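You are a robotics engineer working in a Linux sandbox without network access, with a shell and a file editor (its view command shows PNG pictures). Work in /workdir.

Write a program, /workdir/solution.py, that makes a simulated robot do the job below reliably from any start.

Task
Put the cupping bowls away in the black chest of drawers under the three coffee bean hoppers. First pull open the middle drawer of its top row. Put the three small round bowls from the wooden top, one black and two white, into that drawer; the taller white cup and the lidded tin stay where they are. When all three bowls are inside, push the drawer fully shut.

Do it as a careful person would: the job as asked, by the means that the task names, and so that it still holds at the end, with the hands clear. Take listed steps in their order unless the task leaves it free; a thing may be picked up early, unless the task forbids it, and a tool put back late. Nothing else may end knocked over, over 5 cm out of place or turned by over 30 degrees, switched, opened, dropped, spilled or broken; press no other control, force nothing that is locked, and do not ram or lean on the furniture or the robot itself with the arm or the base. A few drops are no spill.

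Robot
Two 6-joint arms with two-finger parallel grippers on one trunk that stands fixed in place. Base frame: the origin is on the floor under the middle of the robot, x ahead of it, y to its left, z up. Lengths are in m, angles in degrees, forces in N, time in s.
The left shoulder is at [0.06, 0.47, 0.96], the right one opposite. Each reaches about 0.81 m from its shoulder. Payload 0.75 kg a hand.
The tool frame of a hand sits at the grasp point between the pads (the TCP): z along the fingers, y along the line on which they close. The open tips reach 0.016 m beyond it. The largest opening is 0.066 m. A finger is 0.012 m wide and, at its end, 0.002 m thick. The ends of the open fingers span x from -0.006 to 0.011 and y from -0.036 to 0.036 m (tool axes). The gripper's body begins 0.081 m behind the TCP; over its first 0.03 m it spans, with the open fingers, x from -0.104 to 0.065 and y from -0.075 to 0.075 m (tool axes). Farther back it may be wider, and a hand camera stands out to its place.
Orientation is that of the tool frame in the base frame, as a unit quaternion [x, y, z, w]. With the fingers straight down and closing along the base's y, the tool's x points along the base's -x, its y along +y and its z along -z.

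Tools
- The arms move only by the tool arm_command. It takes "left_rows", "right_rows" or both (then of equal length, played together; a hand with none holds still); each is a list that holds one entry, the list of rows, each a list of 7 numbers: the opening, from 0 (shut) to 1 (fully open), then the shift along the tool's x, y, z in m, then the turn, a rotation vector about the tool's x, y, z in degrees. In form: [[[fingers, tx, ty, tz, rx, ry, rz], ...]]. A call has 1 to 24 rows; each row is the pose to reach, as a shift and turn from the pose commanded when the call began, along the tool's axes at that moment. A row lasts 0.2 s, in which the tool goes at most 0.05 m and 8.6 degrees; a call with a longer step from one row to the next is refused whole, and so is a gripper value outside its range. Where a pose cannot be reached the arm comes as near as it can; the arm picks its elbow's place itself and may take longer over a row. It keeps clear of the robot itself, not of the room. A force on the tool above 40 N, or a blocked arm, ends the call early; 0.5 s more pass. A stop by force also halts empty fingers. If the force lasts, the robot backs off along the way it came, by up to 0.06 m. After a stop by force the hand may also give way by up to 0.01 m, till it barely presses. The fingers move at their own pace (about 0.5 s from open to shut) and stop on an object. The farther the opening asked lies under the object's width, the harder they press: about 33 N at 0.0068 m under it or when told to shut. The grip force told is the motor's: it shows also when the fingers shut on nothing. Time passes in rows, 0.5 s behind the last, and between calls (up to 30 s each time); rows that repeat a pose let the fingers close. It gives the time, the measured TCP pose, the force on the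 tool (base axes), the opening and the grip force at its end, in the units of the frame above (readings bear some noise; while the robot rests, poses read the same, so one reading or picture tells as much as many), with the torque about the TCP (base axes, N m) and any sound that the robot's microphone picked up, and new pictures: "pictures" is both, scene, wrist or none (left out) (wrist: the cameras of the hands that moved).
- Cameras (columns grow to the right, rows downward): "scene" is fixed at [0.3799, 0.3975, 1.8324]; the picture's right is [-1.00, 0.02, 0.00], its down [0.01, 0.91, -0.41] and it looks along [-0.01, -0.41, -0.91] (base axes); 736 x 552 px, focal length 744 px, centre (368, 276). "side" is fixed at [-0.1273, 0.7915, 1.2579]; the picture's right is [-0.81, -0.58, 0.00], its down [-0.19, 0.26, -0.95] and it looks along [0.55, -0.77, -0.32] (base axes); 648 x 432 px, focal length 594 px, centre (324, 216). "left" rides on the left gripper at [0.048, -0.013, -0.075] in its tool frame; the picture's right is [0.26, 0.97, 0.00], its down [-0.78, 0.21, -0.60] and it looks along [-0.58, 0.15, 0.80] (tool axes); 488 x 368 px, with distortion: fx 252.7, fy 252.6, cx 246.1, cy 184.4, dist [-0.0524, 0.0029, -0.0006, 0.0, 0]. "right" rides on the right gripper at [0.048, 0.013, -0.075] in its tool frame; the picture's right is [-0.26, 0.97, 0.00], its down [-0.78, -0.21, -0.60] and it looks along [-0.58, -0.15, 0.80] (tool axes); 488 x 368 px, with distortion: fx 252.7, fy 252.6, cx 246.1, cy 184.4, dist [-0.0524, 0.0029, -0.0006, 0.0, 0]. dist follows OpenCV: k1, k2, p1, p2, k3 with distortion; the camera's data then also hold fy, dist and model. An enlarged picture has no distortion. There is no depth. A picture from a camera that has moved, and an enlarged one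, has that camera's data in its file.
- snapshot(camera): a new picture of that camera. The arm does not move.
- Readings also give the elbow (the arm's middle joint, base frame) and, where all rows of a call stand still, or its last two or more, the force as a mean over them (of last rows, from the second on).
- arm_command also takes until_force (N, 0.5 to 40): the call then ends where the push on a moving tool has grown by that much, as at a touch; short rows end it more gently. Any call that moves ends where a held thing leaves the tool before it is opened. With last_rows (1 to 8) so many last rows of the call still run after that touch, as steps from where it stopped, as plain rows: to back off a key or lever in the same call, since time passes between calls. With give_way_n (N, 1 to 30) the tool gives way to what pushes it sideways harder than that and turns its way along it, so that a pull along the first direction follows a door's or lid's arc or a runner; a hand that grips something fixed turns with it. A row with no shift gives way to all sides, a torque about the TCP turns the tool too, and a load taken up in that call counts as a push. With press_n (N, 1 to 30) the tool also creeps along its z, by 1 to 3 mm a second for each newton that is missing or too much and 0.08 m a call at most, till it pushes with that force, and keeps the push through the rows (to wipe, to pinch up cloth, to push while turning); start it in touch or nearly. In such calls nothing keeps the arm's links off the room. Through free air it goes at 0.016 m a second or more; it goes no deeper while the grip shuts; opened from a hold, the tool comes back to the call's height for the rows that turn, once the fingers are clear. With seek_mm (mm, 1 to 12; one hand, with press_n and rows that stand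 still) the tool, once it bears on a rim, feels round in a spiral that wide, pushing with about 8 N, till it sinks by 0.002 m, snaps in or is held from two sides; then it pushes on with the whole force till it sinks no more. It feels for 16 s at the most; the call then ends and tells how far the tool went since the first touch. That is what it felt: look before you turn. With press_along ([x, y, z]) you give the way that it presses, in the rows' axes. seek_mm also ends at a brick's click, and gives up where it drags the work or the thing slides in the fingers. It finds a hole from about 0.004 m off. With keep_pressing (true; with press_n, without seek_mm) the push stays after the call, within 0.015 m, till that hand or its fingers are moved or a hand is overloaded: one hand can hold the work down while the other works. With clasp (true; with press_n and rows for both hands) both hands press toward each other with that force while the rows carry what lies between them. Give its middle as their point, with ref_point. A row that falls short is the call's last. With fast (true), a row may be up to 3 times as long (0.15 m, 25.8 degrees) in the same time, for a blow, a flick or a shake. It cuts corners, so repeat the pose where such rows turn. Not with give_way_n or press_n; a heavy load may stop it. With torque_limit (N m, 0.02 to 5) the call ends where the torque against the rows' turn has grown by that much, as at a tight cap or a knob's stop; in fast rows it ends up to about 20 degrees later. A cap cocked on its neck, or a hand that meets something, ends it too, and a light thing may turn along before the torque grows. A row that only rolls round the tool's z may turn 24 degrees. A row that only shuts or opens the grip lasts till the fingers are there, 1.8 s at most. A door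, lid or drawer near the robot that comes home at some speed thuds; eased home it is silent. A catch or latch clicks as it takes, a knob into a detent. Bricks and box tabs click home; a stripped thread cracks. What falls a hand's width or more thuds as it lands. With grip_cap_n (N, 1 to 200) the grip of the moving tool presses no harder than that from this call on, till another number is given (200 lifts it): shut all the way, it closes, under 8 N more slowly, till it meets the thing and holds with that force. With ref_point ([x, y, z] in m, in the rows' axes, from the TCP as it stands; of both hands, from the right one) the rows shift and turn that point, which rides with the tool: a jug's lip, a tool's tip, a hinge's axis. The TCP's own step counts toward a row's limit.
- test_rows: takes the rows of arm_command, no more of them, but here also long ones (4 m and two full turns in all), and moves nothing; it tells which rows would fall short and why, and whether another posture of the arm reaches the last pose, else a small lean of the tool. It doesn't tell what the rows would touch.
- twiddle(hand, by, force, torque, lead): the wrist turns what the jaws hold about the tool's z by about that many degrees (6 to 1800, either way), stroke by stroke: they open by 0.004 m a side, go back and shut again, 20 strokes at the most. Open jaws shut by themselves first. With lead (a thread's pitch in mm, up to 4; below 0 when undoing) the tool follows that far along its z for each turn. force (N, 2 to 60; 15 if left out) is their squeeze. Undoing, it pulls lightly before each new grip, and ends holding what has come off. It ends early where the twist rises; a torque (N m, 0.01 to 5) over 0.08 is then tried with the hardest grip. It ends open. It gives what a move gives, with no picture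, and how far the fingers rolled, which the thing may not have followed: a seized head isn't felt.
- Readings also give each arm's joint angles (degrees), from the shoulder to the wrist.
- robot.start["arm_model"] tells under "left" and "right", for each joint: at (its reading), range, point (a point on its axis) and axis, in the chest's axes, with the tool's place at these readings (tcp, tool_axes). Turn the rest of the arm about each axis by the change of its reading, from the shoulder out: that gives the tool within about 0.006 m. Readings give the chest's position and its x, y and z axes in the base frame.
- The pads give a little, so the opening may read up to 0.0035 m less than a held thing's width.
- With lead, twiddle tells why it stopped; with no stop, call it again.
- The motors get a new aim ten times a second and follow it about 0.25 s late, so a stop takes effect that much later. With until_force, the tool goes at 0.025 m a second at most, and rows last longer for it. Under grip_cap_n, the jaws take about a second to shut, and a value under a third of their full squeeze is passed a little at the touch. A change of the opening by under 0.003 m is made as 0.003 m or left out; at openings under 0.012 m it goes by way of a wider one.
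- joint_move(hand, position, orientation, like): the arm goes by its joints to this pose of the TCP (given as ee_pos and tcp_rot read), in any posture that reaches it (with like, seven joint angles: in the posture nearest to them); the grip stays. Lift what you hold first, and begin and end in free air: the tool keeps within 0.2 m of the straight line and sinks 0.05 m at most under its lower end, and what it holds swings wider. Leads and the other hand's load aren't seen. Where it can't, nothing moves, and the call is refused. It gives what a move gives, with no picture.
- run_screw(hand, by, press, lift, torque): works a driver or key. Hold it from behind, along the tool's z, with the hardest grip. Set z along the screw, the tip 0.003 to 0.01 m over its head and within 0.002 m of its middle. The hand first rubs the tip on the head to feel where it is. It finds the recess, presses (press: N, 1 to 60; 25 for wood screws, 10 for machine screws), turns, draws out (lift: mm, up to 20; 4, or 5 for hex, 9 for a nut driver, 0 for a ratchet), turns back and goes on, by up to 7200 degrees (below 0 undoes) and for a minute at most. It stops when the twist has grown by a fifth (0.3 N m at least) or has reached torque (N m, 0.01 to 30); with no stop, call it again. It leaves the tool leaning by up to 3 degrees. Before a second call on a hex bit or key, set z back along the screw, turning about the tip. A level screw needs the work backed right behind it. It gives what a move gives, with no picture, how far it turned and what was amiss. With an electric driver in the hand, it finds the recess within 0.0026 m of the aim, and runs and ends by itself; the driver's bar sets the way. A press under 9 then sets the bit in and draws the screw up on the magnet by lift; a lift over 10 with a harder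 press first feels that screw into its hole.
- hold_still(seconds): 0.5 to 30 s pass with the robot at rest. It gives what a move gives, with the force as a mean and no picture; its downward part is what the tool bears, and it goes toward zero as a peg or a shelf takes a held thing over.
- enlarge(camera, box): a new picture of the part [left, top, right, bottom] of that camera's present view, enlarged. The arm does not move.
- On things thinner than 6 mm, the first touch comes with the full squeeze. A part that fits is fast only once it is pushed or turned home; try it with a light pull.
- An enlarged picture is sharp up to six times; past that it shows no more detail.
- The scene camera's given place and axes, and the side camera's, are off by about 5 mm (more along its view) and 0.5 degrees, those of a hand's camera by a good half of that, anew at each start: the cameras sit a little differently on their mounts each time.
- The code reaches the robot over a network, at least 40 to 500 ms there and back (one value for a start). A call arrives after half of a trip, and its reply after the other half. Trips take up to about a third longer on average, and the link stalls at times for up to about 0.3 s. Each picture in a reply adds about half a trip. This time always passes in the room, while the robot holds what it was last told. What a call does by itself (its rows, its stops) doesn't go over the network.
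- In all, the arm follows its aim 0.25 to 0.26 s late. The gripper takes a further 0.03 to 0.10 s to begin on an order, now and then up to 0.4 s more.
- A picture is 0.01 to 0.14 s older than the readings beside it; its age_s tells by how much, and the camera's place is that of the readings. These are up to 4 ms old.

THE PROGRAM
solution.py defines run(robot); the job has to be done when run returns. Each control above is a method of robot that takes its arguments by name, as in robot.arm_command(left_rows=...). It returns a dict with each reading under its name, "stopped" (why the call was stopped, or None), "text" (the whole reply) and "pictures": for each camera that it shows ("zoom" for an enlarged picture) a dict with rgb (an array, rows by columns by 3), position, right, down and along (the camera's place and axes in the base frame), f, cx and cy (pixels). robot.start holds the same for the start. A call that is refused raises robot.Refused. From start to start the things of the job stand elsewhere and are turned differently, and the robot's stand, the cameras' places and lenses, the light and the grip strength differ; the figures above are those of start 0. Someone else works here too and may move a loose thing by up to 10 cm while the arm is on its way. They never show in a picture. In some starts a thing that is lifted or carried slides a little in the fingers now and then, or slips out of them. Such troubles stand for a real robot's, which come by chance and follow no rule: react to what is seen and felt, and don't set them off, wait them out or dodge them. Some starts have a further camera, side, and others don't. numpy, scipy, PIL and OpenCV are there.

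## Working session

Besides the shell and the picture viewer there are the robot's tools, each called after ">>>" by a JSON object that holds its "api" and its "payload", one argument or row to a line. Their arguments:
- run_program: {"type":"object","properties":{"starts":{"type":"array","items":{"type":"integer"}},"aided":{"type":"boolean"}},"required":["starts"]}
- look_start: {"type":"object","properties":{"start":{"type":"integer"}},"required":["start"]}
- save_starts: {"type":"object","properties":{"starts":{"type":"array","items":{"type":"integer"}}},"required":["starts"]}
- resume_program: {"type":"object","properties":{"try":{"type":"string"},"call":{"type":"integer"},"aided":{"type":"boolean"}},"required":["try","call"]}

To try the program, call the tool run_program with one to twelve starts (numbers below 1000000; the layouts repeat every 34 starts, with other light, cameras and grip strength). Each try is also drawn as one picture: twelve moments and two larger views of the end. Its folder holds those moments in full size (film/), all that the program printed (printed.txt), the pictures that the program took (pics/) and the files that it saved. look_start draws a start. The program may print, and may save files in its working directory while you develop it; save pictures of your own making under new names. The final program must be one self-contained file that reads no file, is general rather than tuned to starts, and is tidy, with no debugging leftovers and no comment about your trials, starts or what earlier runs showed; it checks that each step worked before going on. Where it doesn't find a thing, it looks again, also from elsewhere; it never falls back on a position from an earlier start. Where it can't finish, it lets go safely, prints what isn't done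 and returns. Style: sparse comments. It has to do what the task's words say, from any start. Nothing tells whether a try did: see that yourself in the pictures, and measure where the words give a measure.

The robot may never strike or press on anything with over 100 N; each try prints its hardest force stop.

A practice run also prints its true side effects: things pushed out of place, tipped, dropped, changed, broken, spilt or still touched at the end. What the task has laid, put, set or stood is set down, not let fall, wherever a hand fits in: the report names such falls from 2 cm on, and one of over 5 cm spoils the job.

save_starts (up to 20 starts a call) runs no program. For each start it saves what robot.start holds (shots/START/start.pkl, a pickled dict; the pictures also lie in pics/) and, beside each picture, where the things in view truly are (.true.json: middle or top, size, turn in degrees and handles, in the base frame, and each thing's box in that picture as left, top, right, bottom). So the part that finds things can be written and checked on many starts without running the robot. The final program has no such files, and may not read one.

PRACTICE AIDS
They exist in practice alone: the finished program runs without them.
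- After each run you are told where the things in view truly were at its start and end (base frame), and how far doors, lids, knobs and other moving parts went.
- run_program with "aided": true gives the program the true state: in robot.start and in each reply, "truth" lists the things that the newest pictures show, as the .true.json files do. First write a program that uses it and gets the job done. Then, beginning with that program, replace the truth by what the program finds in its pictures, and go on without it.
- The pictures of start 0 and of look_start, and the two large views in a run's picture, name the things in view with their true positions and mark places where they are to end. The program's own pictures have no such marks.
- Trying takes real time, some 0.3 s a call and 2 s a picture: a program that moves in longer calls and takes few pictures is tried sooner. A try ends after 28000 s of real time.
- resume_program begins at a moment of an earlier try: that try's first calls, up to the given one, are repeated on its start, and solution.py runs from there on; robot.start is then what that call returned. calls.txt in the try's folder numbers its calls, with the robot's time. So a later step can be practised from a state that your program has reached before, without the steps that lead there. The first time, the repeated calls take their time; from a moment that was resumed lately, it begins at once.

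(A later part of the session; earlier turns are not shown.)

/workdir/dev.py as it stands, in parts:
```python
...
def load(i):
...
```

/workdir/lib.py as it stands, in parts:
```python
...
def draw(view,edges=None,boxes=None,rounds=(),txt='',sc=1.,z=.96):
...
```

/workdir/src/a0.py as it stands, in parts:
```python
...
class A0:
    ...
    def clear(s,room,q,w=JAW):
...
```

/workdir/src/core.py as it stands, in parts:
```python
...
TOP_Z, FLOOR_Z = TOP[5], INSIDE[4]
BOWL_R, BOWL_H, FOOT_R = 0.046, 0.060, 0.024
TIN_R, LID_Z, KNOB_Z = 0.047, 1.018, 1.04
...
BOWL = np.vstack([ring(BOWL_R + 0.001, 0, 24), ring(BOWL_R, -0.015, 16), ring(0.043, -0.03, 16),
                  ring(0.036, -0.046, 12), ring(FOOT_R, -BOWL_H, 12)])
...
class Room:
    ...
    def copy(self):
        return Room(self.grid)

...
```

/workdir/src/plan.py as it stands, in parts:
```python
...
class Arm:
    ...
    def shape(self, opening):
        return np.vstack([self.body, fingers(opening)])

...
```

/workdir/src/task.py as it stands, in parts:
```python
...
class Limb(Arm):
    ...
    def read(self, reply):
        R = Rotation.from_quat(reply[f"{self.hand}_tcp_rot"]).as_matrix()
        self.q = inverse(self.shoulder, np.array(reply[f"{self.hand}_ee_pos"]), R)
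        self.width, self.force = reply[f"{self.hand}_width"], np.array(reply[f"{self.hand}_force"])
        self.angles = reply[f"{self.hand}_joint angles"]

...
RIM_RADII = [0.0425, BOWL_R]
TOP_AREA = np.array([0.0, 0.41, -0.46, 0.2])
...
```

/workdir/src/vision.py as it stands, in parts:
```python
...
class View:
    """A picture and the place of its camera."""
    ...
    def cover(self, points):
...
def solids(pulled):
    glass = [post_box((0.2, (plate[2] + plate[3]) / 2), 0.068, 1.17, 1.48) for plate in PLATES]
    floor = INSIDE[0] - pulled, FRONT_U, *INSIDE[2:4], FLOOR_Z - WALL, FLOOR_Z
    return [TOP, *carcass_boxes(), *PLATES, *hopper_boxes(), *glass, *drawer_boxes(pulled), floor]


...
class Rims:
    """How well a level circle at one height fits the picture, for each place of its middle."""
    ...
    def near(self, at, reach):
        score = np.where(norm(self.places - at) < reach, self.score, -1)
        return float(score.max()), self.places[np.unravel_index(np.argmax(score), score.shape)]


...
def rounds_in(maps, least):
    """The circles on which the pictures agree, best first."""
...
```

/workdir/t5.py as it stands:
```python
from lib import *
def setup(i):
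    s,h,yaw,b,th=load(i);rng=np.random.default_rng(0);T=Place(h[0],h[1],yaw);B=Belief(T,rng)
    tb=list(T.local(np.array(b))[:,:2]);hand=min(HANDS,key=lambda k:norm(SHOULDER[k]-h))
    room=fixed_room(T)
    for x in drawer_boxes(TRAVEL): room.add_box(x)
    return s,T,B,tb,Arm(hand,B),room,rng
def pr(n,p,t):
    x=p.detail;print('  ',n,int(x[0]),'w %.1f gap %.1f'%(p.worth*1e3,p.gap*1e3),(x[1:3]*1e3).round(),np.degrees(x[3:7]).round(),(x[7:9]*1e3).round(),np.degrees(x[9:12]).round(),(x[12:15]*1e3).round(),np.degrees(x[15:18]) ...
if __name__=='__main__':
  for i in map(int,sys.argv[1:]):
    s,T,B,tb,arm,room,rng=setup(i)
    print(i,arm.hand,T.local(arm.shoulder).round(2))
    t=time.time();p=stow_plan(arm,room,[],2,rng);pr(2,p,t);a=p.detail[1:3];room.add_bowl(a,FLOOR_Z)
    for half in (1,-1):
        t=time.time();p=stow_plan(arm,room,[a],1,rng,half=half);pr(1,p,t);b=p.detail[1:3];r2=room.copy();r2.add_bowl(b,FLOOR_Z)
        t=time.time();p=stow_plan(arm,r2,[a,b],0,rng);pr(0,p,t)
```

```bash
cd /workdir && for s in 109 110 113; do echo == $s; grep -v '^$' runs/017_start$s/printed.txt | grep -v route | grep -B14 -A12 "Trying" | cut -c1-170; done
```

```text
== 109
  86.1   look 5 left sc 32 0.32 chg [0, 1, 1] [0, -1, 1] pulled 218 place [426, 135] 0.3 off [-4, 0, 0, 9, 24, 20]
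  86.1 SURVEY left
  86.1   look 6 scene sc 104 0.51 chg [-2, -1, 0] [1, -1, 0] pulled 218 place [426, 135] 0.3 off 
  86.1   plan viewpoint w 831 gap 35 [-1.14, 0.54, 0.78, 0.81, 1.05, 2.75]
  94.3    mv l at [6, -171, 1161] err [-1, 0, -4] [0, 0, 0] F [-9, 23, -10] w 66 lead [-2, 0, -15, 4, -3, 7] 
  94.3   look 7 left sc 2 0.28 chg [2, -10, -1] [8, 1, 2] pulled 218 place [426, 135] 0.3 off [-4, 0, 0, 9, 24, 20]
  94.3     rounds [(1.07, [65, -121]), (0.56, [54, -266]), (0.43, [297, -338])]
  94.3     rounds [(0.23, [289, -220])]
  94.3  bowls [[65, -121], [54, -266], [297, -338]] tin [289, -220] base [[492, 14], [482, -131], [725, -201]]
  94.3   plan stow_plan w 10 gap 14 [-1.0, 0.0, -0.0, 0.77, 0.77, 0.11, -0.01, 0.0, 0.0]
  94.3 TAKE left 0 -1.0 0.7724093888518989
 110.4    mv l at [40, -75, 1014] err [0, -2, -3] [0, 0, 0] F [12, -18, 1] w 40 lead [1, -26, -1, 0, 0, -2] 
 110.4   look 8 left sc 11 0.34 chg [0, -2, 0] [2, 5, -1] pulled 218 place [425, 136] 0.4 off [-4, 0, 1, 8, 25, 19]
 110.4     near -0.07 [80, -114] moved [15, 8] shown 0.84
Trying again: the bowl is no longer where it was seen
 110.4 RECOVER
 110.4 PARK right
 112.0    mv r at [-179, -605, 1128] err [-2, 0, 1] [0, -1, 0] F [-4, 2, -10] w 66 lead [-3, -5, -8, 3, -1, 0] 
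 112.0 SURVEY left
 112.0   look 9 scene sc 112 0.51 chg [1, 6, -2] [-3, 0, 0] pulled 217 place [425, 136] 0.4 off 
 112.0   plan viewpoint w 748 gap 35 [-0.98, 0.45, 0.9, 0.25, 0.77, -2.56]
 121.0    mv l at [21, -181, 1166] err [0, -2, 1] [0, 0, 0] F [-13, 21, -12] w 66 lead [-1, -5, -5, -1, -5, -4] 
 121.0   look 10 left sc 14 0.31 chg [2, -4, -1] [3, 1, 0] pulled 217 place [425, 136] 0.3 off [-4, -1, 2, 8, 24, 19]
 121.0     rounds [(0.68, [56, -167]), (0.65, [53, -267]), (0.42, [296, -338])]
 121.0     rounds []
 121.0  bowls [[56, -167], [53, -267], [296, -338]] tin [289, -220] base [[482, -30], [480, -130], [723, -199]]
 121.0   plan stow_plan w 10 gap 14 [-1.0, 0.01, 0.0, 0.81, 0.78, 0.1, 0.01, -0.01, -0.0]
== 110
  88.0   look 5 left sc 81 0.49 chg [-1, -2, 3] [-3, -3, 2] pulled 218 place [441, 234] 0.7 off [11, -6, 6, -31, -18, -22]
  88.0 SURVEY left
  88.0   look 6 scene sc 117 0.52 chg [1, -8, 3] [5, 1, 1] pulled 218 place [441, 234] 0.7 off 
  88.0   plan viewpoint w 749 gap 35 [-0.76, 0.33, 1.03, -0.09, 0.88, -2.02]
  97.2    mv l at [48, -190, 1167] err [0, 1, -5] [1, 0, 0] F [-13, 13, -7] w 66 lead [-2, -1, -13, 0, -4, -4] 
  97.2   look 7 left sc 52 0.44 chg [3, -2, 0] [0, -3, 1] pulled 218 place [440, 235] 0.7 off [12, -7, 6, -30, -19, -22]
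  97.2     rounds [(0.78, [65, -191]), (0.77, [91, -346]), (0.51, [252, -417])]
  97.2     rounds [(0.21, [288, -288])]
  97.2  bowls [[65, -191], [91, -346], [252, -417]] tin [288, -288] base [[507, 45], [535, -109], [697, -179]]
  97.2   plan stow_plan w 9 gap 14 [-1.0, 0.01, -0.0, 6.33, 0.73, 0.25, 0.1, -0.01, -0.01]
  97.2 TAKE left 0 -1.0 0.7264978432172505
 107.9    mv l at [41, -144, 1014] err [0, -1, -4] [0, 1, 0] F [2, -3, 6] w 40 lead [-3, -3, -1, 7, 0, 0] 
 107.9   look 8 left sc 27 0.45 chg [-1, -1, -1] [0, 3, -1] pulled 218 place [440, 235] 0.7 off [12, -5, 5, -30, -19, -22]
 107.9     near -0.01 [48, -202] moved [-16, -11] shown 0.54
Trying again: the bowl is no longer where it was seen
 107.9 RECOVER
 107.9 PARK right
 109.8    mv r at [-200, -703, 1130] err [-3, 0, 2] [0, -1, 0] F [-7, 1, -11] w 66 lead [-4, 3, -10, 4, 4, -4] 
 109.8 SURVEY left
 109.8   look 9 scene sc 85 0.47 chg [2, -7, 3] [4, 1, 0] pulled 218 place [440, 235] 0.7 off 
 109.8   plan viewpoint w 720 gap 35 [-0.84, 0.36, 0.79, -0.06, 1.23, -1.96]
 118.8    mv l at [-7, -201, 1201] err [-1, 0, 0] [0, 0, 0] F [-15, 14, -15] w 66 lead [3, -3, -12, -6, 2, -2] 
 118.8   look 10 left sc 42 0.42 chg [2, -2, 0] [0, 0, 2] pulled 218 place [440, 236] 0.7 off [12, -5, 5, -30, -19, -22]
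 118.8     rounds [(0.96, [128, -208]), (0.76, [92, -346]), (0.49, [252, -418])]
 118.8     rounds []
 118.8  bowls [[128, -208], [92, -346], [252, -418]] tin [288, -288] base [[570, 30], [536, -110], [697, -179]]
 118.8   plan stow_plan w 9 gap 14 [1.0, 0.0, 0.0, -0.04, 0.79, -0.26, 0.04, -0.01, 0.0]
== 113
  64.6   look 3 right sc 86 0.5 chg [3, 3, 1] [-2, 7, -1] pulled 218 place [473, -278] -44.8 off [3, 2, -1, 1, 1, 20]
  64.6 SURVEY right
  64.6   look 4 scene sc 84 0.47 chg [-1, -5, 3] [2, 0, 1] pulled 218 place [473, -279] -44.8 off 
  64.6   plan viewpoint w 848 gap 35 [-0.35, -0.28, 1.56, 0.29, 1.23, 2.02]
  75.6    mv r at [163, -219, 1200] err [0, -1, 3] [1, 0, 0] F [-3, -1, 4] w 66 lead [-1, 2, -4, 1, -2, 1] 
  75.6   look 5 right sc 26 0.39 chg [2, -1, -1] [2, 6, -2] pulled 218 place [472, -279] -44.9 off [3, 1, 1, 2, 1, 21]
  75.6     rounds [(0.86, [66, -130]), (0.59, [214, -380]), (0.54, [63, -305])]
  75.6     rounds [(0.26, [295, -230]), (0.21, [75, -155]), (0.16, [70, -283])]
  75.6  bowls [[66, -130], [63, -305], [214, -380]] tin [295, -230] base [[427, -417], [302, -539], [356, -699]]
  75.6   plan stow_plan w 9 gap 14 [-1.0, 0.0, -0.0, 6.31, 0.72, 0.25, 0.1, -0.01, 0.0]
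  75.6 TAKE right 0 -1.0 0.7196965795573458
  87.4    mv r at [42, -84, 1014] err [-1, -2, -3] [0, 0, 0] F [-2, -12, -3] w 40 lead [2, 1, -7, -6, -2, -4] 
  87.4   look 6 right sc 25 0.44 chg [2, -2, 0] [1, 2, -2] pulled 218 place [473, -278] -44.9 off [2, 1, 1, 3, 1, 21]
  87.4     near -0.1 [78, -115] moved [12, 15] shown 1.0
Trying again: the bowl is no longer where it was seen
  87.4 RECOVER
  87.4 PARK left
  89.5    mv l at [-687, 372, 1127] err [-2, -2, 0] [0, 0, 0] F [-1, -1, -8] w 66 lead [2, -3, -9, -4, 3, 3] 
  89.5 SURVEY right
  89.5   look 7 scene sc 75 0.46 chg [-2, -3, 1] [2, -1, 0] pulled 218 place [473, -278] -44.9 off 
  89.5   plan viewpoint w 800 gap 35 [-0.17, -0.44, 1.76, 0.04, 1.11, 2.13]
  99.6    mv r at [121, -222, 1182] err [-3, -1, 3] [0, 0, 0] F [-8, -4, -8] w 66 lead [-2, 0, -7, 2, -6, 4] 
  99.6   look 8 right sc 26 0.38 chg [2, -2, 0] [2, 3, 1] pulled 218 place [473, -278] -44.9 off [2, 0, 2, 3, 1, 21]
  99.6     rounds [(0.56, [214, -381]), (0.51, [63, -305]), (0.44, [58, -181])]
  99.6     rounds []
  99.6  bowls [[58, -181], [63, -305], [214, -381]] tin [295, -230] base [[385, -447], [302, -539], [355, -699]]
  99.6   plan stow_plan w 9 gap 14 [-1.0, 0.0, -0.0, 0.04, 0.8, 0.26, 0.03, -0.01, -0.0]
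--
 111.3    mv r at [32, -135, 1017] err [0, -1, 1] [0, 0, 0] F [1, 1, 5] w 40 lead [2, 1, 1, -7, 1, -4] 
 111.3   look 9 right sc 36 0.48 chg [1, 0, 0] [-1, 0, -1] pulled 218 place [473, -278] -44.9 off [2, 0, 2, 3, 1, 21]
 111.3     near 0.43 [58, -184] moved [0, -3] shown 0.92
 114.3    mv r at [45, -137, 987] err [0, 2, -1] [0, 0, 0] F [-2, 1, 5] w 40 lead [-2, 0, 1, -5, -2, 3] 
 114.3   look 10 right sc 27 0.45 chg [1, 1, 0] [-2, 0, 0] pulled 218 place [473, -278] -44.9 off [2, 0, 2, 3, 1, 21]
 114.3     near 0.39 [58, -185] moved [0, -1] shown 0.93
 117.1    mv r at [57, -143, 957] err [0, 0, 0] [0, 0, 0] F [-2, 1, 6] w 40 lead [-3, 0, 1, -4, -3, 0] 
 118.5    jaws 0.0 w 0.0075
 120.5    mv r at [57, -143, 984] err [-1, -1, 2] [1, 0, 0] F [1, 1, -11] w 5 lead [1, -19, -9, -2, 4, -3] 
 120.5     grip sc 44 0.64 tilt 51 lean -15 centre [1, -45, -7]
 120.5   look 11 right sc 36 0.49 chg [0, 0, 0] [-1, 0, -1] pulled 218 place [473, -278] -44.9 off [2, 0, 2, 3, 1, 21]
 120.5 STOW 2
 125.6    anchor right lead [0, -10, -3, -4, 0, -1] 
 125.6    mv r at [15, -80, 1022] err [104, -63, 47] [-21, -28, 12] F [1, 2, -2] w 0 lead [0, -10, -3, -4, 0, -1] stopped in row 6 (right hand): the held thing left the t
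Trying again: the right arm was halted: stopped in row 6 (right hand): the held thing left the tool; the commanded pose is now the measured one
 125.6 RECOVER
 125.6 PARK left
 127.2    mv l at [-684, 374, 1127] err [0, 0, 0] [0, 0, 0] F [-6, -4, -9] w 66 lead [3, 3, -8, -4, 2, 2] 
 127.2 SURVEY right
 127.2   look 12 scene sc 78 0.46 chg [-1, -3, 1] [2, 0, 1] pulled 218 place [473, -278] -44.9 off 
 127.2   plan viewpoint w 778 gap 35 [-0.01, -0.56, 1.86, -0.15, 1.07, 2.33]
 137.9    mv r at [88, -224, 1185] err [-1, -3, 5] [0, -1, 0] F [1, 4, -5] w 66 lead [-2, -13, -7, 0, -3, 5] 
 137.9   look 13 right sc 28 0.4 chg [-1, -4, -3] [3, -2, 3] pulled 218 place [472, -278] -44.9 off [2, -1, 4, 3, 0, 21]
 137.9     rounds [(0.81, [45, -117]), (0.55, [214, -381]), (0.54, [64, -305])]
 137.9     rounds []
 137.9  bowls [[45, -117], [64, -305], [214, -381]] tin [295, -230] base [[422, -393], [302, -539], [355, -699]]
 137.9   plan stow_plan w 10 gap 14 [1.0, 0.01, -0.0, 5.51, 0.66, -0.11, 0.1, -0.0, -0.0]
```

```bash
cd /workdir && cat runs/01[237]_start*/printed.txt | grep "grip sc" | sed 's/.*grip sc //' | tr -d '[],' | awk '{print $1, $2, $4, ($6<0?-$6:$6), $10}' > /tmp/g.txt; python3 - <<'EOF'
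import numpy as np
g=np.loadtxt('/tmp/g.txt');print(len(g))
for k,n in enumerate(['score','share','tilt','lean','z']): print(n,np.percentile(g[:,k],[0,2,10,50,90,98,100]))
print(g[np.argsort(g[:,4])[:12]]);print(g[np.argsort(g[:,0])[:8]])
EOF
cat t7.py | head -30; cat runs/01[237]_start*/printed.txt | grep "plan stow_plan" | awk '{print $7}' | sort -n | uniq -c | tr '\n' ' '
```

```text
164
score [-18.    -4.     6.    19.    36.    45.74  48.  ]
share [0.12   0.2478 0.34   0.47   0.66   0.7274 0.75  ]
tilt [-50.   -46.18  10.    26.    46.    57.    61.  ]
lean [ 0.   0.   3.   6.5  9.  11.  16. ]
z [-7. -4.  0.  3.  7.  9. 12.]
[[44.    0.64 51.   15.   -7.  ]
 [13.    0.38 61.    2.   -5.  ]
 [10.    0.43 61.    2.   -5.  ]
 [15.    0.46 59.    6.   -4.  ]
 [23.    0.47 46.    7.   -4.  ]
 [34.    0.54 46.    7.   -4.  ]
 [12.    0.39 57.    6.   -2.  ]
 [34.    0.54 20.    7.   -2.  ]
 [25.    0.49 21.    7.   -2.  ]
 [12.    0.38 57.   15.   -2.  ]
 [34.    0.56 20.    7.   -2.  ]
 [31.    0.52 20.    6.   -1.  ]]
[[-18.     0.12  17.    11.     3.  ]
 [ -6.     0.23  38.     8.     3.  ]
 [ -5.     0.27  32.    11.     3.  ]
 [ -4.     0.24  38.     8.     3.  ]
 [ -4.     0.23  26.     4.     1.  ]
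 [ -2.     0.29  17.    11.     3.  ]
 [ -2.     0.32  32.    11.     3.  ]
 [  0.     0.3   31.     5.     2.  ]]
from t5 import *
for i in map(int,sys.argv[1:]):
    s,h,yaw,b,th=load(i);rng=np.random.default_rng(0);T=Place(h[0],h[1],yaw);B=Belief(T,rng)
    hand=min(HANDS,key=lambda k:norm(SHOULDER[k]-h));arm=Arm(hand,B);room=fixed_room(T)
    room.add_box((0.0,.4,-.46,-.05,.9,.96))
    drawer=Room()
    for x in [*drawer_boxes(0),handle_box(0)]: drawer.add_box(x)
    t=time.time();p=pull_plan(arm,room,drawer,0,rng);x=p.detail
    print(i,hand,T.local(arm.shoulder).round(2),'pull gap %.1f'%(p.gap*1e3),x[0],round(x[1]*1e3),np.degrees(x[2:6]).round(),round(x[6]*1e3),np.degrees(p.path[[2,-2]]).round().tolist(),'%.1f'%(time.time()-t))
    pulled=min(x[6],TRAVEL)
    def sh(pulled,way):
        t=time.time();p=shove_plan(arm,room,drawer,pulled,way,rng);x=p.detail
        print('    shove',way,'gap %.1f'%(p.gap*1e3),np.degrees(x[:6]).round(),(x[6:]*1e3).round(),np.degrees(p.path[[2,-3]]).round().tolist(),'%.1f'%(time.time()-t),flush=True);return pulled-way*x[8]
    if pulled<TRAVEL-.003: sh(pulled,-1)
    pulled=sh(TRAVEL,1)
    if pulled>.002: sh(pulled,1)
      2 3       1 6       1 7       1 10       1 11       4 12      19 13      35 14       6 15      27 16       2 17       4 18 
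```

```bash
cd /workdir && for d in runs/017_start*; do echo "== $d"; grep -E "TAKE|jaws 0.0|grip sc|STOW|SET_DOWN|stowed \[" $d/printed.txt | sed -E 's/^ *[0-9.]+ +//; s/grip sc ([-0-9]+) [0-9.]+ tilt (-?[0-9]+) lean (-?[0-9]+) centre \[(-?[0-9]+), (-?[0-9]+), (-?[0-9]+)\]/(\1: t\2 l\3 z\6)/; s/TAKE (l|r)[a-z]+ [0-9] (-?1)[.0]* (-?[0-9]\.[0-9][0-9]?)[0-9]*/\nT \1 \2 \3/; s/jaws 0.0 w 0.00/w/; s/stowed (\[.*\]) expected.*//; s/STOW . *//; s/SET_DOWN.*/SD/' | tr '\n' ' ' | sed 's/ T /\n T /g' | tail -n +2; echo; done 2>&1 | cut -c1-150
```

```text
== runs/017_start105
 T l -1 0.78 w71 (42: t44 l-5 z2)  (46: t44 l-5 z2) (48: t44 l-4 z2)  
 T r -1 -0.69 w7 (6: t-40 l-7 z9) SD (22: t-41 l-7 z9) 
 T l 1 0.38 w32 (23: t21 l6 z2)  (12: t22 l5 z-1) (25: t23 l5 z-1)  
 T r 1 0.83 w6 (27: t47 l3 z1) SD (36: t48 l3 z1) 
 T l -1 0.27 w32 (9: t10 l-9 z6)  (11: t17 l-9 z6) (11: t16 l-7 z4)  
== runs/017_start106
 T l -1 0.75 w74 (34: t42 l-7 z6)  (35: t42 l-7 z5) (38: t42 l-7 z4)  
 T l 1 0.66 w34 (21: t36 l6 z1)  (24: t37 l6 z1) (25: t36 l6 z-1)  
 T r 1 0.83 w7 (10: t61 l2 z-5) SD (13: t61 l2 z-5) 
 T l -1 0.29 w5 (-2: t17 l-11 z3)  (-18: t17 l-11 z3) (6: t18 l-1 z7)  
== runs/017_start108
 T l 1 0.76 w73 (32: t42 l6 z5)  (22: t43 l6 z3) (30: t43 l6 z4) 
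== runs/017_start109
 T l -1 0.77 
 T l -1 0.77 w73 (28: t43 l-7 z6)  (31: t44 l-6 z5) (34: t44 l-6 z5)  
 T l -1 0.76 w53 (16: t42 l-7 z2)  (33: t42 l-6 z1) (19: t42 l-7 z1)  
 T r -1 -0.83 w7 (6: t-48 l-8 z9) SD (14: t-48 l-7 z9) 
 T l 1 0.38 w59 (15: t21 l7 z5)  (15: t21 l6 z4) (27: t22 l5 z3)  
== runs/017_start110
 T l -1 0.72 
 T l 1 0.78 w77 (19: t55 l9 z2)  (21: t55 l9 z1) (21: t55 l9 z2)  
 T r 1 0.55 w65 (-2: t32 l11 z3) SD (-5: t32 l11 z3) 
 T l -1 0.33 w59 (16: t18 l-5 z2)  (25: t19 l-3 z1) (22: t18 l-3 z0)  
 T r 1 0.69 w5 (17: t38 l7 z2) SD (16: t38 l7 z1) 
 T l 1 0.34 w34 (16: t20 l7 z1)  (25: t21 l7 z-2) (34: t20 l7 z-2)  
== runs/017_start111
 T r 1 0.78 w74 (32: t44 l5 z5)  (32: t44 l5 z6) (39: t44 l5 z5)  
 T r -1 0.38 w31 (19: t21 l-6 z5)  (14: t21 l-7 z6) (25: t21 l-5 z3)  
 T r 1 0.24 w31 (20: t15 l6 z5)  (4: t15 l6 z5) (19: t15 l6 z5)  
== runs/017_start112
 T r 1 0.69 w58 (23: t38 l8 z3)  (-6: t38 l8 z3) (-4: t38 l8 z3)  
 T r -1 0.45 w61 (15: t26 l-6 z3)  (11: t26 l-7 z5) (21: t20 l-5 z2)  
 T r 1 0.17 w54 (3: t10 l11 z3)  (3: t10 l11 z3) (12: t8 l9 z5)  
== runs/017_start113
 T r -1 0.71 
 T r -1 0.79 w75 (44: t51 l-15 z-7)  
 T r 1 0.66 w5 (26: t36 l4 z3)  (28: t35 l1 z1) (33: t32 l3 z2)  
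 T r 1 0.36 w32 (23: t20 l6 z5)  (20: t17 l8 z1) (19: t17 l8 z1)  
 T r -1 0.20 w47 (8: t11 l-3 z6)  (16: t12 l-3 z6) (20: t8 l-4 z7)  
== runs/017_start116
 T r -1 0.83 w72 (13: t56 l-10 z1)  (19: t56 l-10 z0) (12: t57 l-15 z-2)  
 T r 1 0.21 w54 (11: t11 l7 z7)  (9: t12 l7 z8) (18: t13 l7 z7)  
 T r -1 0.49 w63 (10: t28 l-5 z5)  (17: t27 l-4 z3) (26: t28 l-4 z2)  
== runs/017_start121
 T r -1 0.80 w59 (36: t46 l-8 z1)  (42: t46 l-8 z0) (42: t46 l-8 z0)  
 T r -1 0.38 w45 (9: t26 l-4 z1)  (-4: t26 l-4 z1) (10: t21 l0 z3)  
 T r 1 0.14 w5 (6: t7 l8 z8)  (6: t8 l7 z9) (13: t9 l7 z9)  
== runs/017_start126
 T l -1 0.70 w6 (30: t39 l0 z4)  (31: t39 l0 z2) (38: t39 l0 z2)  
 T r -1 -0.69 w77 (2: t-40 l-11 z3) SD (12: t-41 l-6 z4) 
 T l -1 0.33 w55 (14: t18 l-7 z6)  (22: t19 l-7 z7) (26: t19 l-7 z5)  
 T r -1 -0.83 w67 (2: t-48 l-11 z3) SD (9: t-50 l-5 z3) 
 T l 1 0.26 w55 (21: t19 l6 z3)  (18: t17 l6 z3) (29: t19 l5 z3)  
== runs/017_start5
 T r -1 0.77 w51 (19: t44 l-4 z3)  (24: t43 l-2 z0) (39: t43 l-1 z1)  
 T r -1 0.41 w32 (30: t23 l-5 z3)  (19: t22 l-5 z2) (34: t24 l-5 z1)  
 T r 1 -0.13 w32 (13: t-10 l11 z12) SD (28: t-8 l10 z11) 
 T r 1 0.21 w32 (17: t10 l7 z4)  (16: t14 l8 z4) (20: t14 l8 z5)  
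```

```bash
cd /workdir && python3 - <<'EOF'
import glob,re,ast
T=[];D=[];tin=[]
for f in sorted(glob.glob('runs/01[237]_start*/printed.txt')):
    L=open(f).read().split('\n');n=0
    for i,l in enumerate(L):
        if 'SURVEY' in l or 'INSPECT' in l: n=0
        if ' look ' in l: n+=1
        if ' stowed [' in l:
            k=len(ast.literal_eval(l.split('expected')[1].strip()));r=ast.literal_eval(L[i-1].split('rounds')[1].strip())
            D.append((r[k-1][0] if len(r)>=k else -1, r[k][0] if len(r)>k else 0,n,f[5:17]))
        if ' bowls [' in l:
            k=len(ast.literal_eval(l.split('bowls')[1].split('tin')[0].strip()));r=ast.literal_eval(L[i-2].split('rounds')[1].strip());t=ast.literal_eval(L[i-1].split('rounds')[1].strip())
            T.append((r[k-1][0], r[k] if len(r)>k else (0,),n,f[5:17]))
            if k==3: tin.append((t[:2],n,f[5:17]))
print('drawer weakest',sorted(D)[:8]);print('drawer false',sorted(D,key=lambda x:-x[1])[:5])
print('top weakest',sorted(T)[:8]);print('top false',sorted(T,key=lambda x:-x[1][0])[:6])
for t in tin: print(t)
EOF
```

```text
drawer weakest [(0.34, 0, 2, '013_start29/'), (0.37, 0, 2, '013_start29/'), (0.4, 0, 2, '013_start29/'), (0.46, 0, 2, '017_start109'), (0.54, 0, 2, '013_start1/p'), (0.55, 0, 2, '017_start5/p'), (0.57, 0, 2, '012_start2/p'), (0.57, 0, 2, '017_start5/p')]
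drawer false [(0.73, 0.12, 2, '017_start110'), (0.58, 0.11, 2, '013_start0/p'), (0.91, 0.11, 2, '017_start126'), (0.75, 0.1, 2, '013_start1/p'), (0.72, 0, 2, '012_start2/p')]
top weakest [(0.33, (0,), 2, '017_start126'), (0.34, (0,), 2, '017_start126'), (0.39, (0,), 2, '017_start110'), (0.39, (0.17, [319, -216]), 2, '017_start126'), (0.4, (0,), 2, '017_start110'), (0.42, (0,), 2, '017_start109'), (0.43, (0,), 2, '017_start109'), (0.43, (0.15, [318, -216]), 2, '017_start126')]
top false [(1.09, (0.34, [371, -356]), 4, '017_start5/p'), (1.82, (0.34, [373, -360]), 5, '017_start5/p'), (0.71, (0.21, [316, -256]), 2, '017_start105'), (0.71, (0.21, [310, -201]), 2, '017_start106'), (0.47, (0.19, [267, -83]), 2, '017_start116'), (0.66, (0.18, [311, -279]), 2, '013_start29/')]
([(0.41, [43, -304]), (0.33, [180, -371])], 2, '012_start2/p')
([(0.25, [289, -269]), (0.18, [156, -269])], 2, '013_start0/p')
([(0.42, [289, -209]), (0.17, [155, -215])], 2, '013_start1/p')
([], 2, '013_start1/p')
([(0.27, [289, -271]), (0.16, [65, -261])], 2, '013_start29/')
([(0.35, [288, -250]), (0.17, [136, -249])], 2, '017_start105')
([(0.29, [289, -210]), (0.16, [38, -136])], 2, '017_start106')
([(0.26, [289, -306])], 2, '017_start108')
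([(0.23, [289, -220])], 2, '017_start109')
([], 2, '017_start109')
([(0.21, [288, -288])], 2, '017_start110')
([], 2, '017_start110')
([(0.45, [293, -280]), (0.18, [149, -349])], 2, '017_start111')
([(0.25, [295, -235])], 2, '017_start112')
([(0.26, [295, -230]), (0.21, [75, -155])], 2, '017_start113')
([], 2, '017_start113')
([], 2, '017_start113')
([(0.27, [331, -358]), (0.19, [189, -376])], 2, '017_start116')
([(0.22, [295, -240])], 2, '017_start121')
([(0.2, [289, -215])], 2, '017_start126')
([(0.6, [152, -242]), (0.46, [215, -382])], 4, '017_start5/p')
```

```bash
cd /workdir && cat > lg.py <<'EOF'
from lib import *
def views(run):
    L=pickle.load(open(f'/workdir/runs/{run}/log.pkl','rb'))
    for e in L:
        v=View.__new__(View);d=e['view'];v.__dict__.update(d)
        v.image=cv2.imdecode(d['image'],1).astype(np.float32)+14
        v.clear=np.unpackbits(d['clear'])[:v.image.shape[0]*v.image.shape[1]].reshape(v.image.shape[:2]).copy()
        e['v']=v
    return L
EOF
python3 - <<'EOF'
import sys;sys.path.insert(0,'/workdir')
from lg import *
ims=[]
for run in ['017_start5','012_start2','017_start126']:
    L=views(run);S=[e for e in L if e['step']=='survey'][:4 if run=='017_start5' else 2]
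    for e in S: ims.append(cv2.resize(draw(e['v'],txt=run+' '+str(e['hand'])),(488,368)))
im=np.vstack([np.hstack(ims[:4]),np.hstack(ims[4:8])]);cv2.imwrite('view/a.png',im[...,::-1])
EOF
```

```text
(no output)
```

View /workdir/view/a.png

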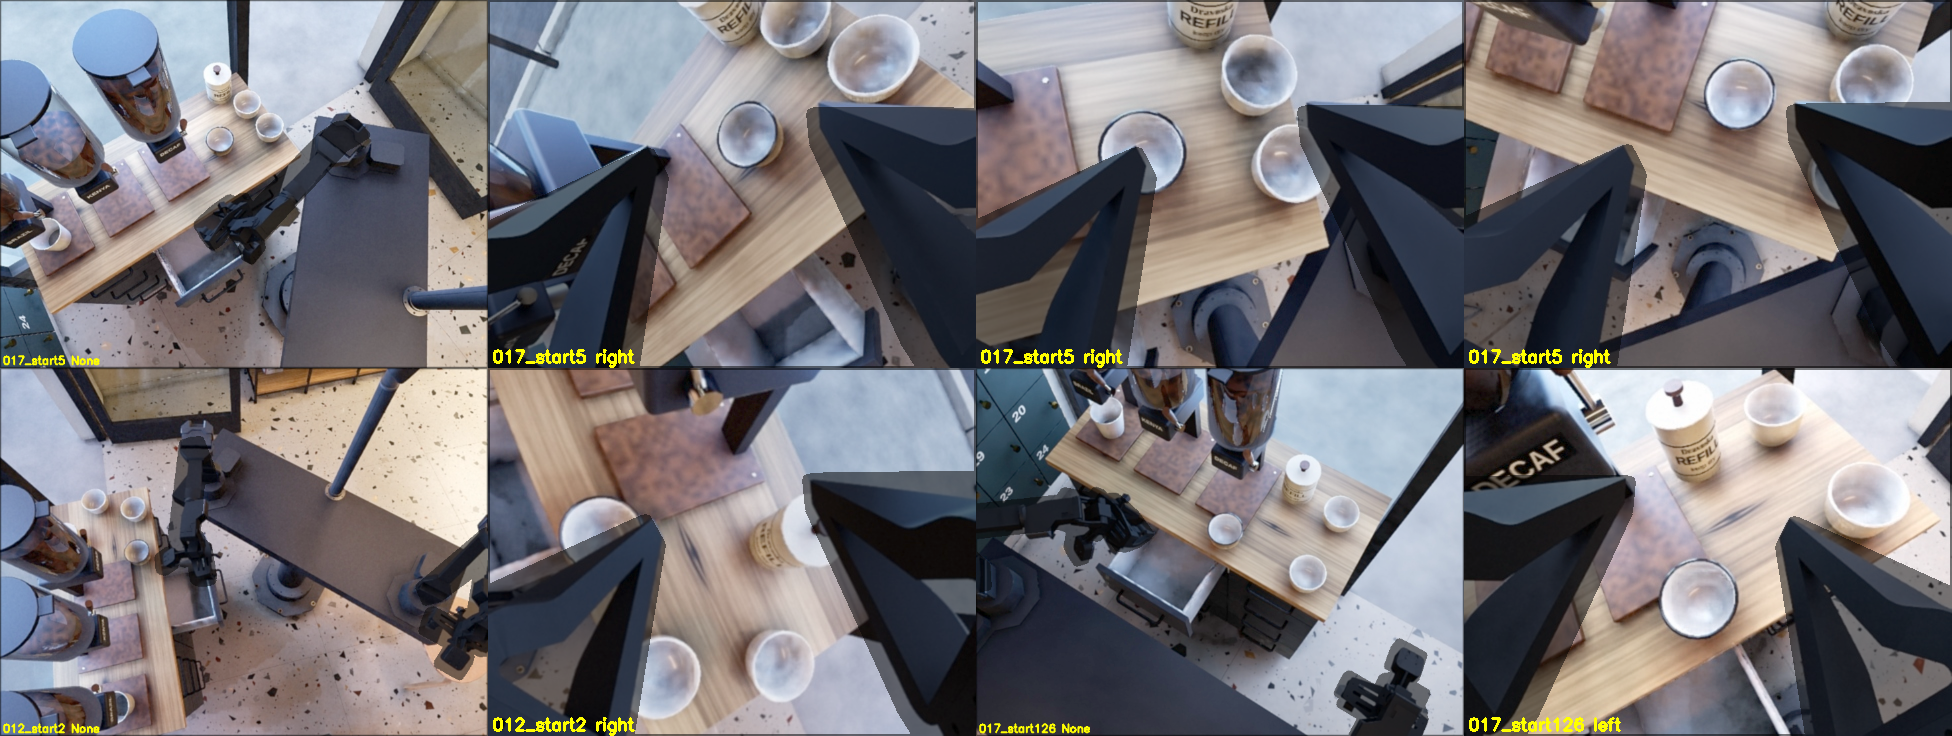

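```bash
cd /workdir && cat > t9.py <<'EOF'
from lg import *
import glob,copy
def cov(v,bowls):
    v=copy.copy(v);v.clear=v.clear.copy()
    for b in bowls: v.cover(BOWL+[*b,TOP_Z+BOWL_H])
    return v
for run in sorted(os.path.basename(os.path.dirname(f)) for f in glob.glob('runs/*/log.pkl')):
    if run<'012':continue
    L=views(run);G=[]
    for e in L:
        if e['step']=='survey':
            if e['hand'] is None: G.append([])
            G[-1].append(e)
    out=[]
    for g in G[:3]:
        V=[e['v'] for e in g[:2]];wanted=3-len(g[0]['stowed'])
        rims=[Rims(v,TOP_AREA,.96,RIM_RADII,solids(0)) for v in V]
        bowls=rounds_in(rims,.28)[:wanted]
        C=[cov(v,[b.at for b in bowls]) for v in V]
        lids=[Rims(v,TOP_AREA,LID_Z,[TIN_R],solids(0)) for v in C]
        t=rounds_in(lids,.05)[:2]
        out.append(' '.join('%.2f%s(%s)'%(x.score,(x.at*1e3).round().astype(int).tolist(),' '.join('%.2f'%l.near(x.at,.009)[0] for l in lids)) if k==0 else '%.2f'%x.score for k,x in enumerate(t)))
    print(run,' | '.join(out),flush=True)
EOF
python3 t9.py
```

```text
012_start2 0.22[295, -258](0.00 0.20) 0.09 | 0.21[295, -258](0.00 0.19) 0.07 | 0.42[290, -257](0.00 0.39) 0.08
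013_start0 0.25[290, -268](0.00 0.22) 0.14 | 0.29[290, -269](0.00 0.26) 0.15 | 0.38[289, -269](0.00 0.35) 0.12
013_start1 0.73[290, -208](0.29 0.38) 0.14 | 0.55[291, -207](0.30 0.21) 0.14 | 0.58[291, -206](0.29 0.24) 0.15
013_start29 0.66[291, -271](0.36 0.25) 0.08 | 0.65[291, -272](0.36 0.24) 0.06 | 0.74[290, -272](0.36 0.32) 0.06
013_start5 
017_start105 0.73[290, -250](0.36 0.31) 0.12 | 0.40[291, -250](0.36 0.00) 0.07 | 0.56[291, -251](0.36 0.15) 0.10
017_start106 0.69[290, -210](0.38 0.26) 0.11 | 0.56[291, -210](0.37 0.14) 0.14 | 0.71[290, -210](0.38 0.27) 0.12
017_start109 0.25[289, -220](0.04 0.19) 0.10 | 0.20[288, -221](0.04 0.15) 0.12 | 0.17[288, -221](0.04 0.12) 0.13
017_start110 0.21[287, -288](0.00 0.19) 0.10 | 0.10[287, -289](0.00 0.09) 0.08 | 0.29[287, -289](0.00 0.26) 0.11
017_start111 0.92[295, -279](0.44 0.40) 0.10 | 0.68[296, -278](0.44 0.19) 0.08 | 0.90[295, -279](0.44 0.39) 0.09
017_start112 0.50[294, -235](0.23 0.23) 0.08 | 0.41[293, -234](0.22 0.15) 0.08 | 0.35[293, -234](0.23 0.09) 0.06
017_start113 0.26[295, -230](0.00 0.23) 0.11 | 0.29[295, -231](0.00 0.26) 0.09 | 0.28[292, -233](0.00 0.26) 0.10
017_start116 0.71[329, -353](0.41 0.25) 0.10 | 0.45[329, -353](0.41 0.00) 0.11 | 0.45[329, -353](0.41 0.00) 0.14
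017_start121 0.36[294, -239](0.13 0.20) 0.08 | 0.36[293, -240](0.13 0.20) 0.09 | 0.26[293, -238](0.14 0.10)
017_start126 0.55[292, -219](0.35 0.17) 0.07 | 0.36[292, -220](0.35 -0.02) 0.09 | 0.46[292, -220](0.35 0.07) 0.09
017_start5 0.45[363, -353](0.34 0.07) 0.08 | 0.38[363, -353](0.34 0.00) 0.08 | 0.78[363, -354](0.35 0.36) 0.07
```

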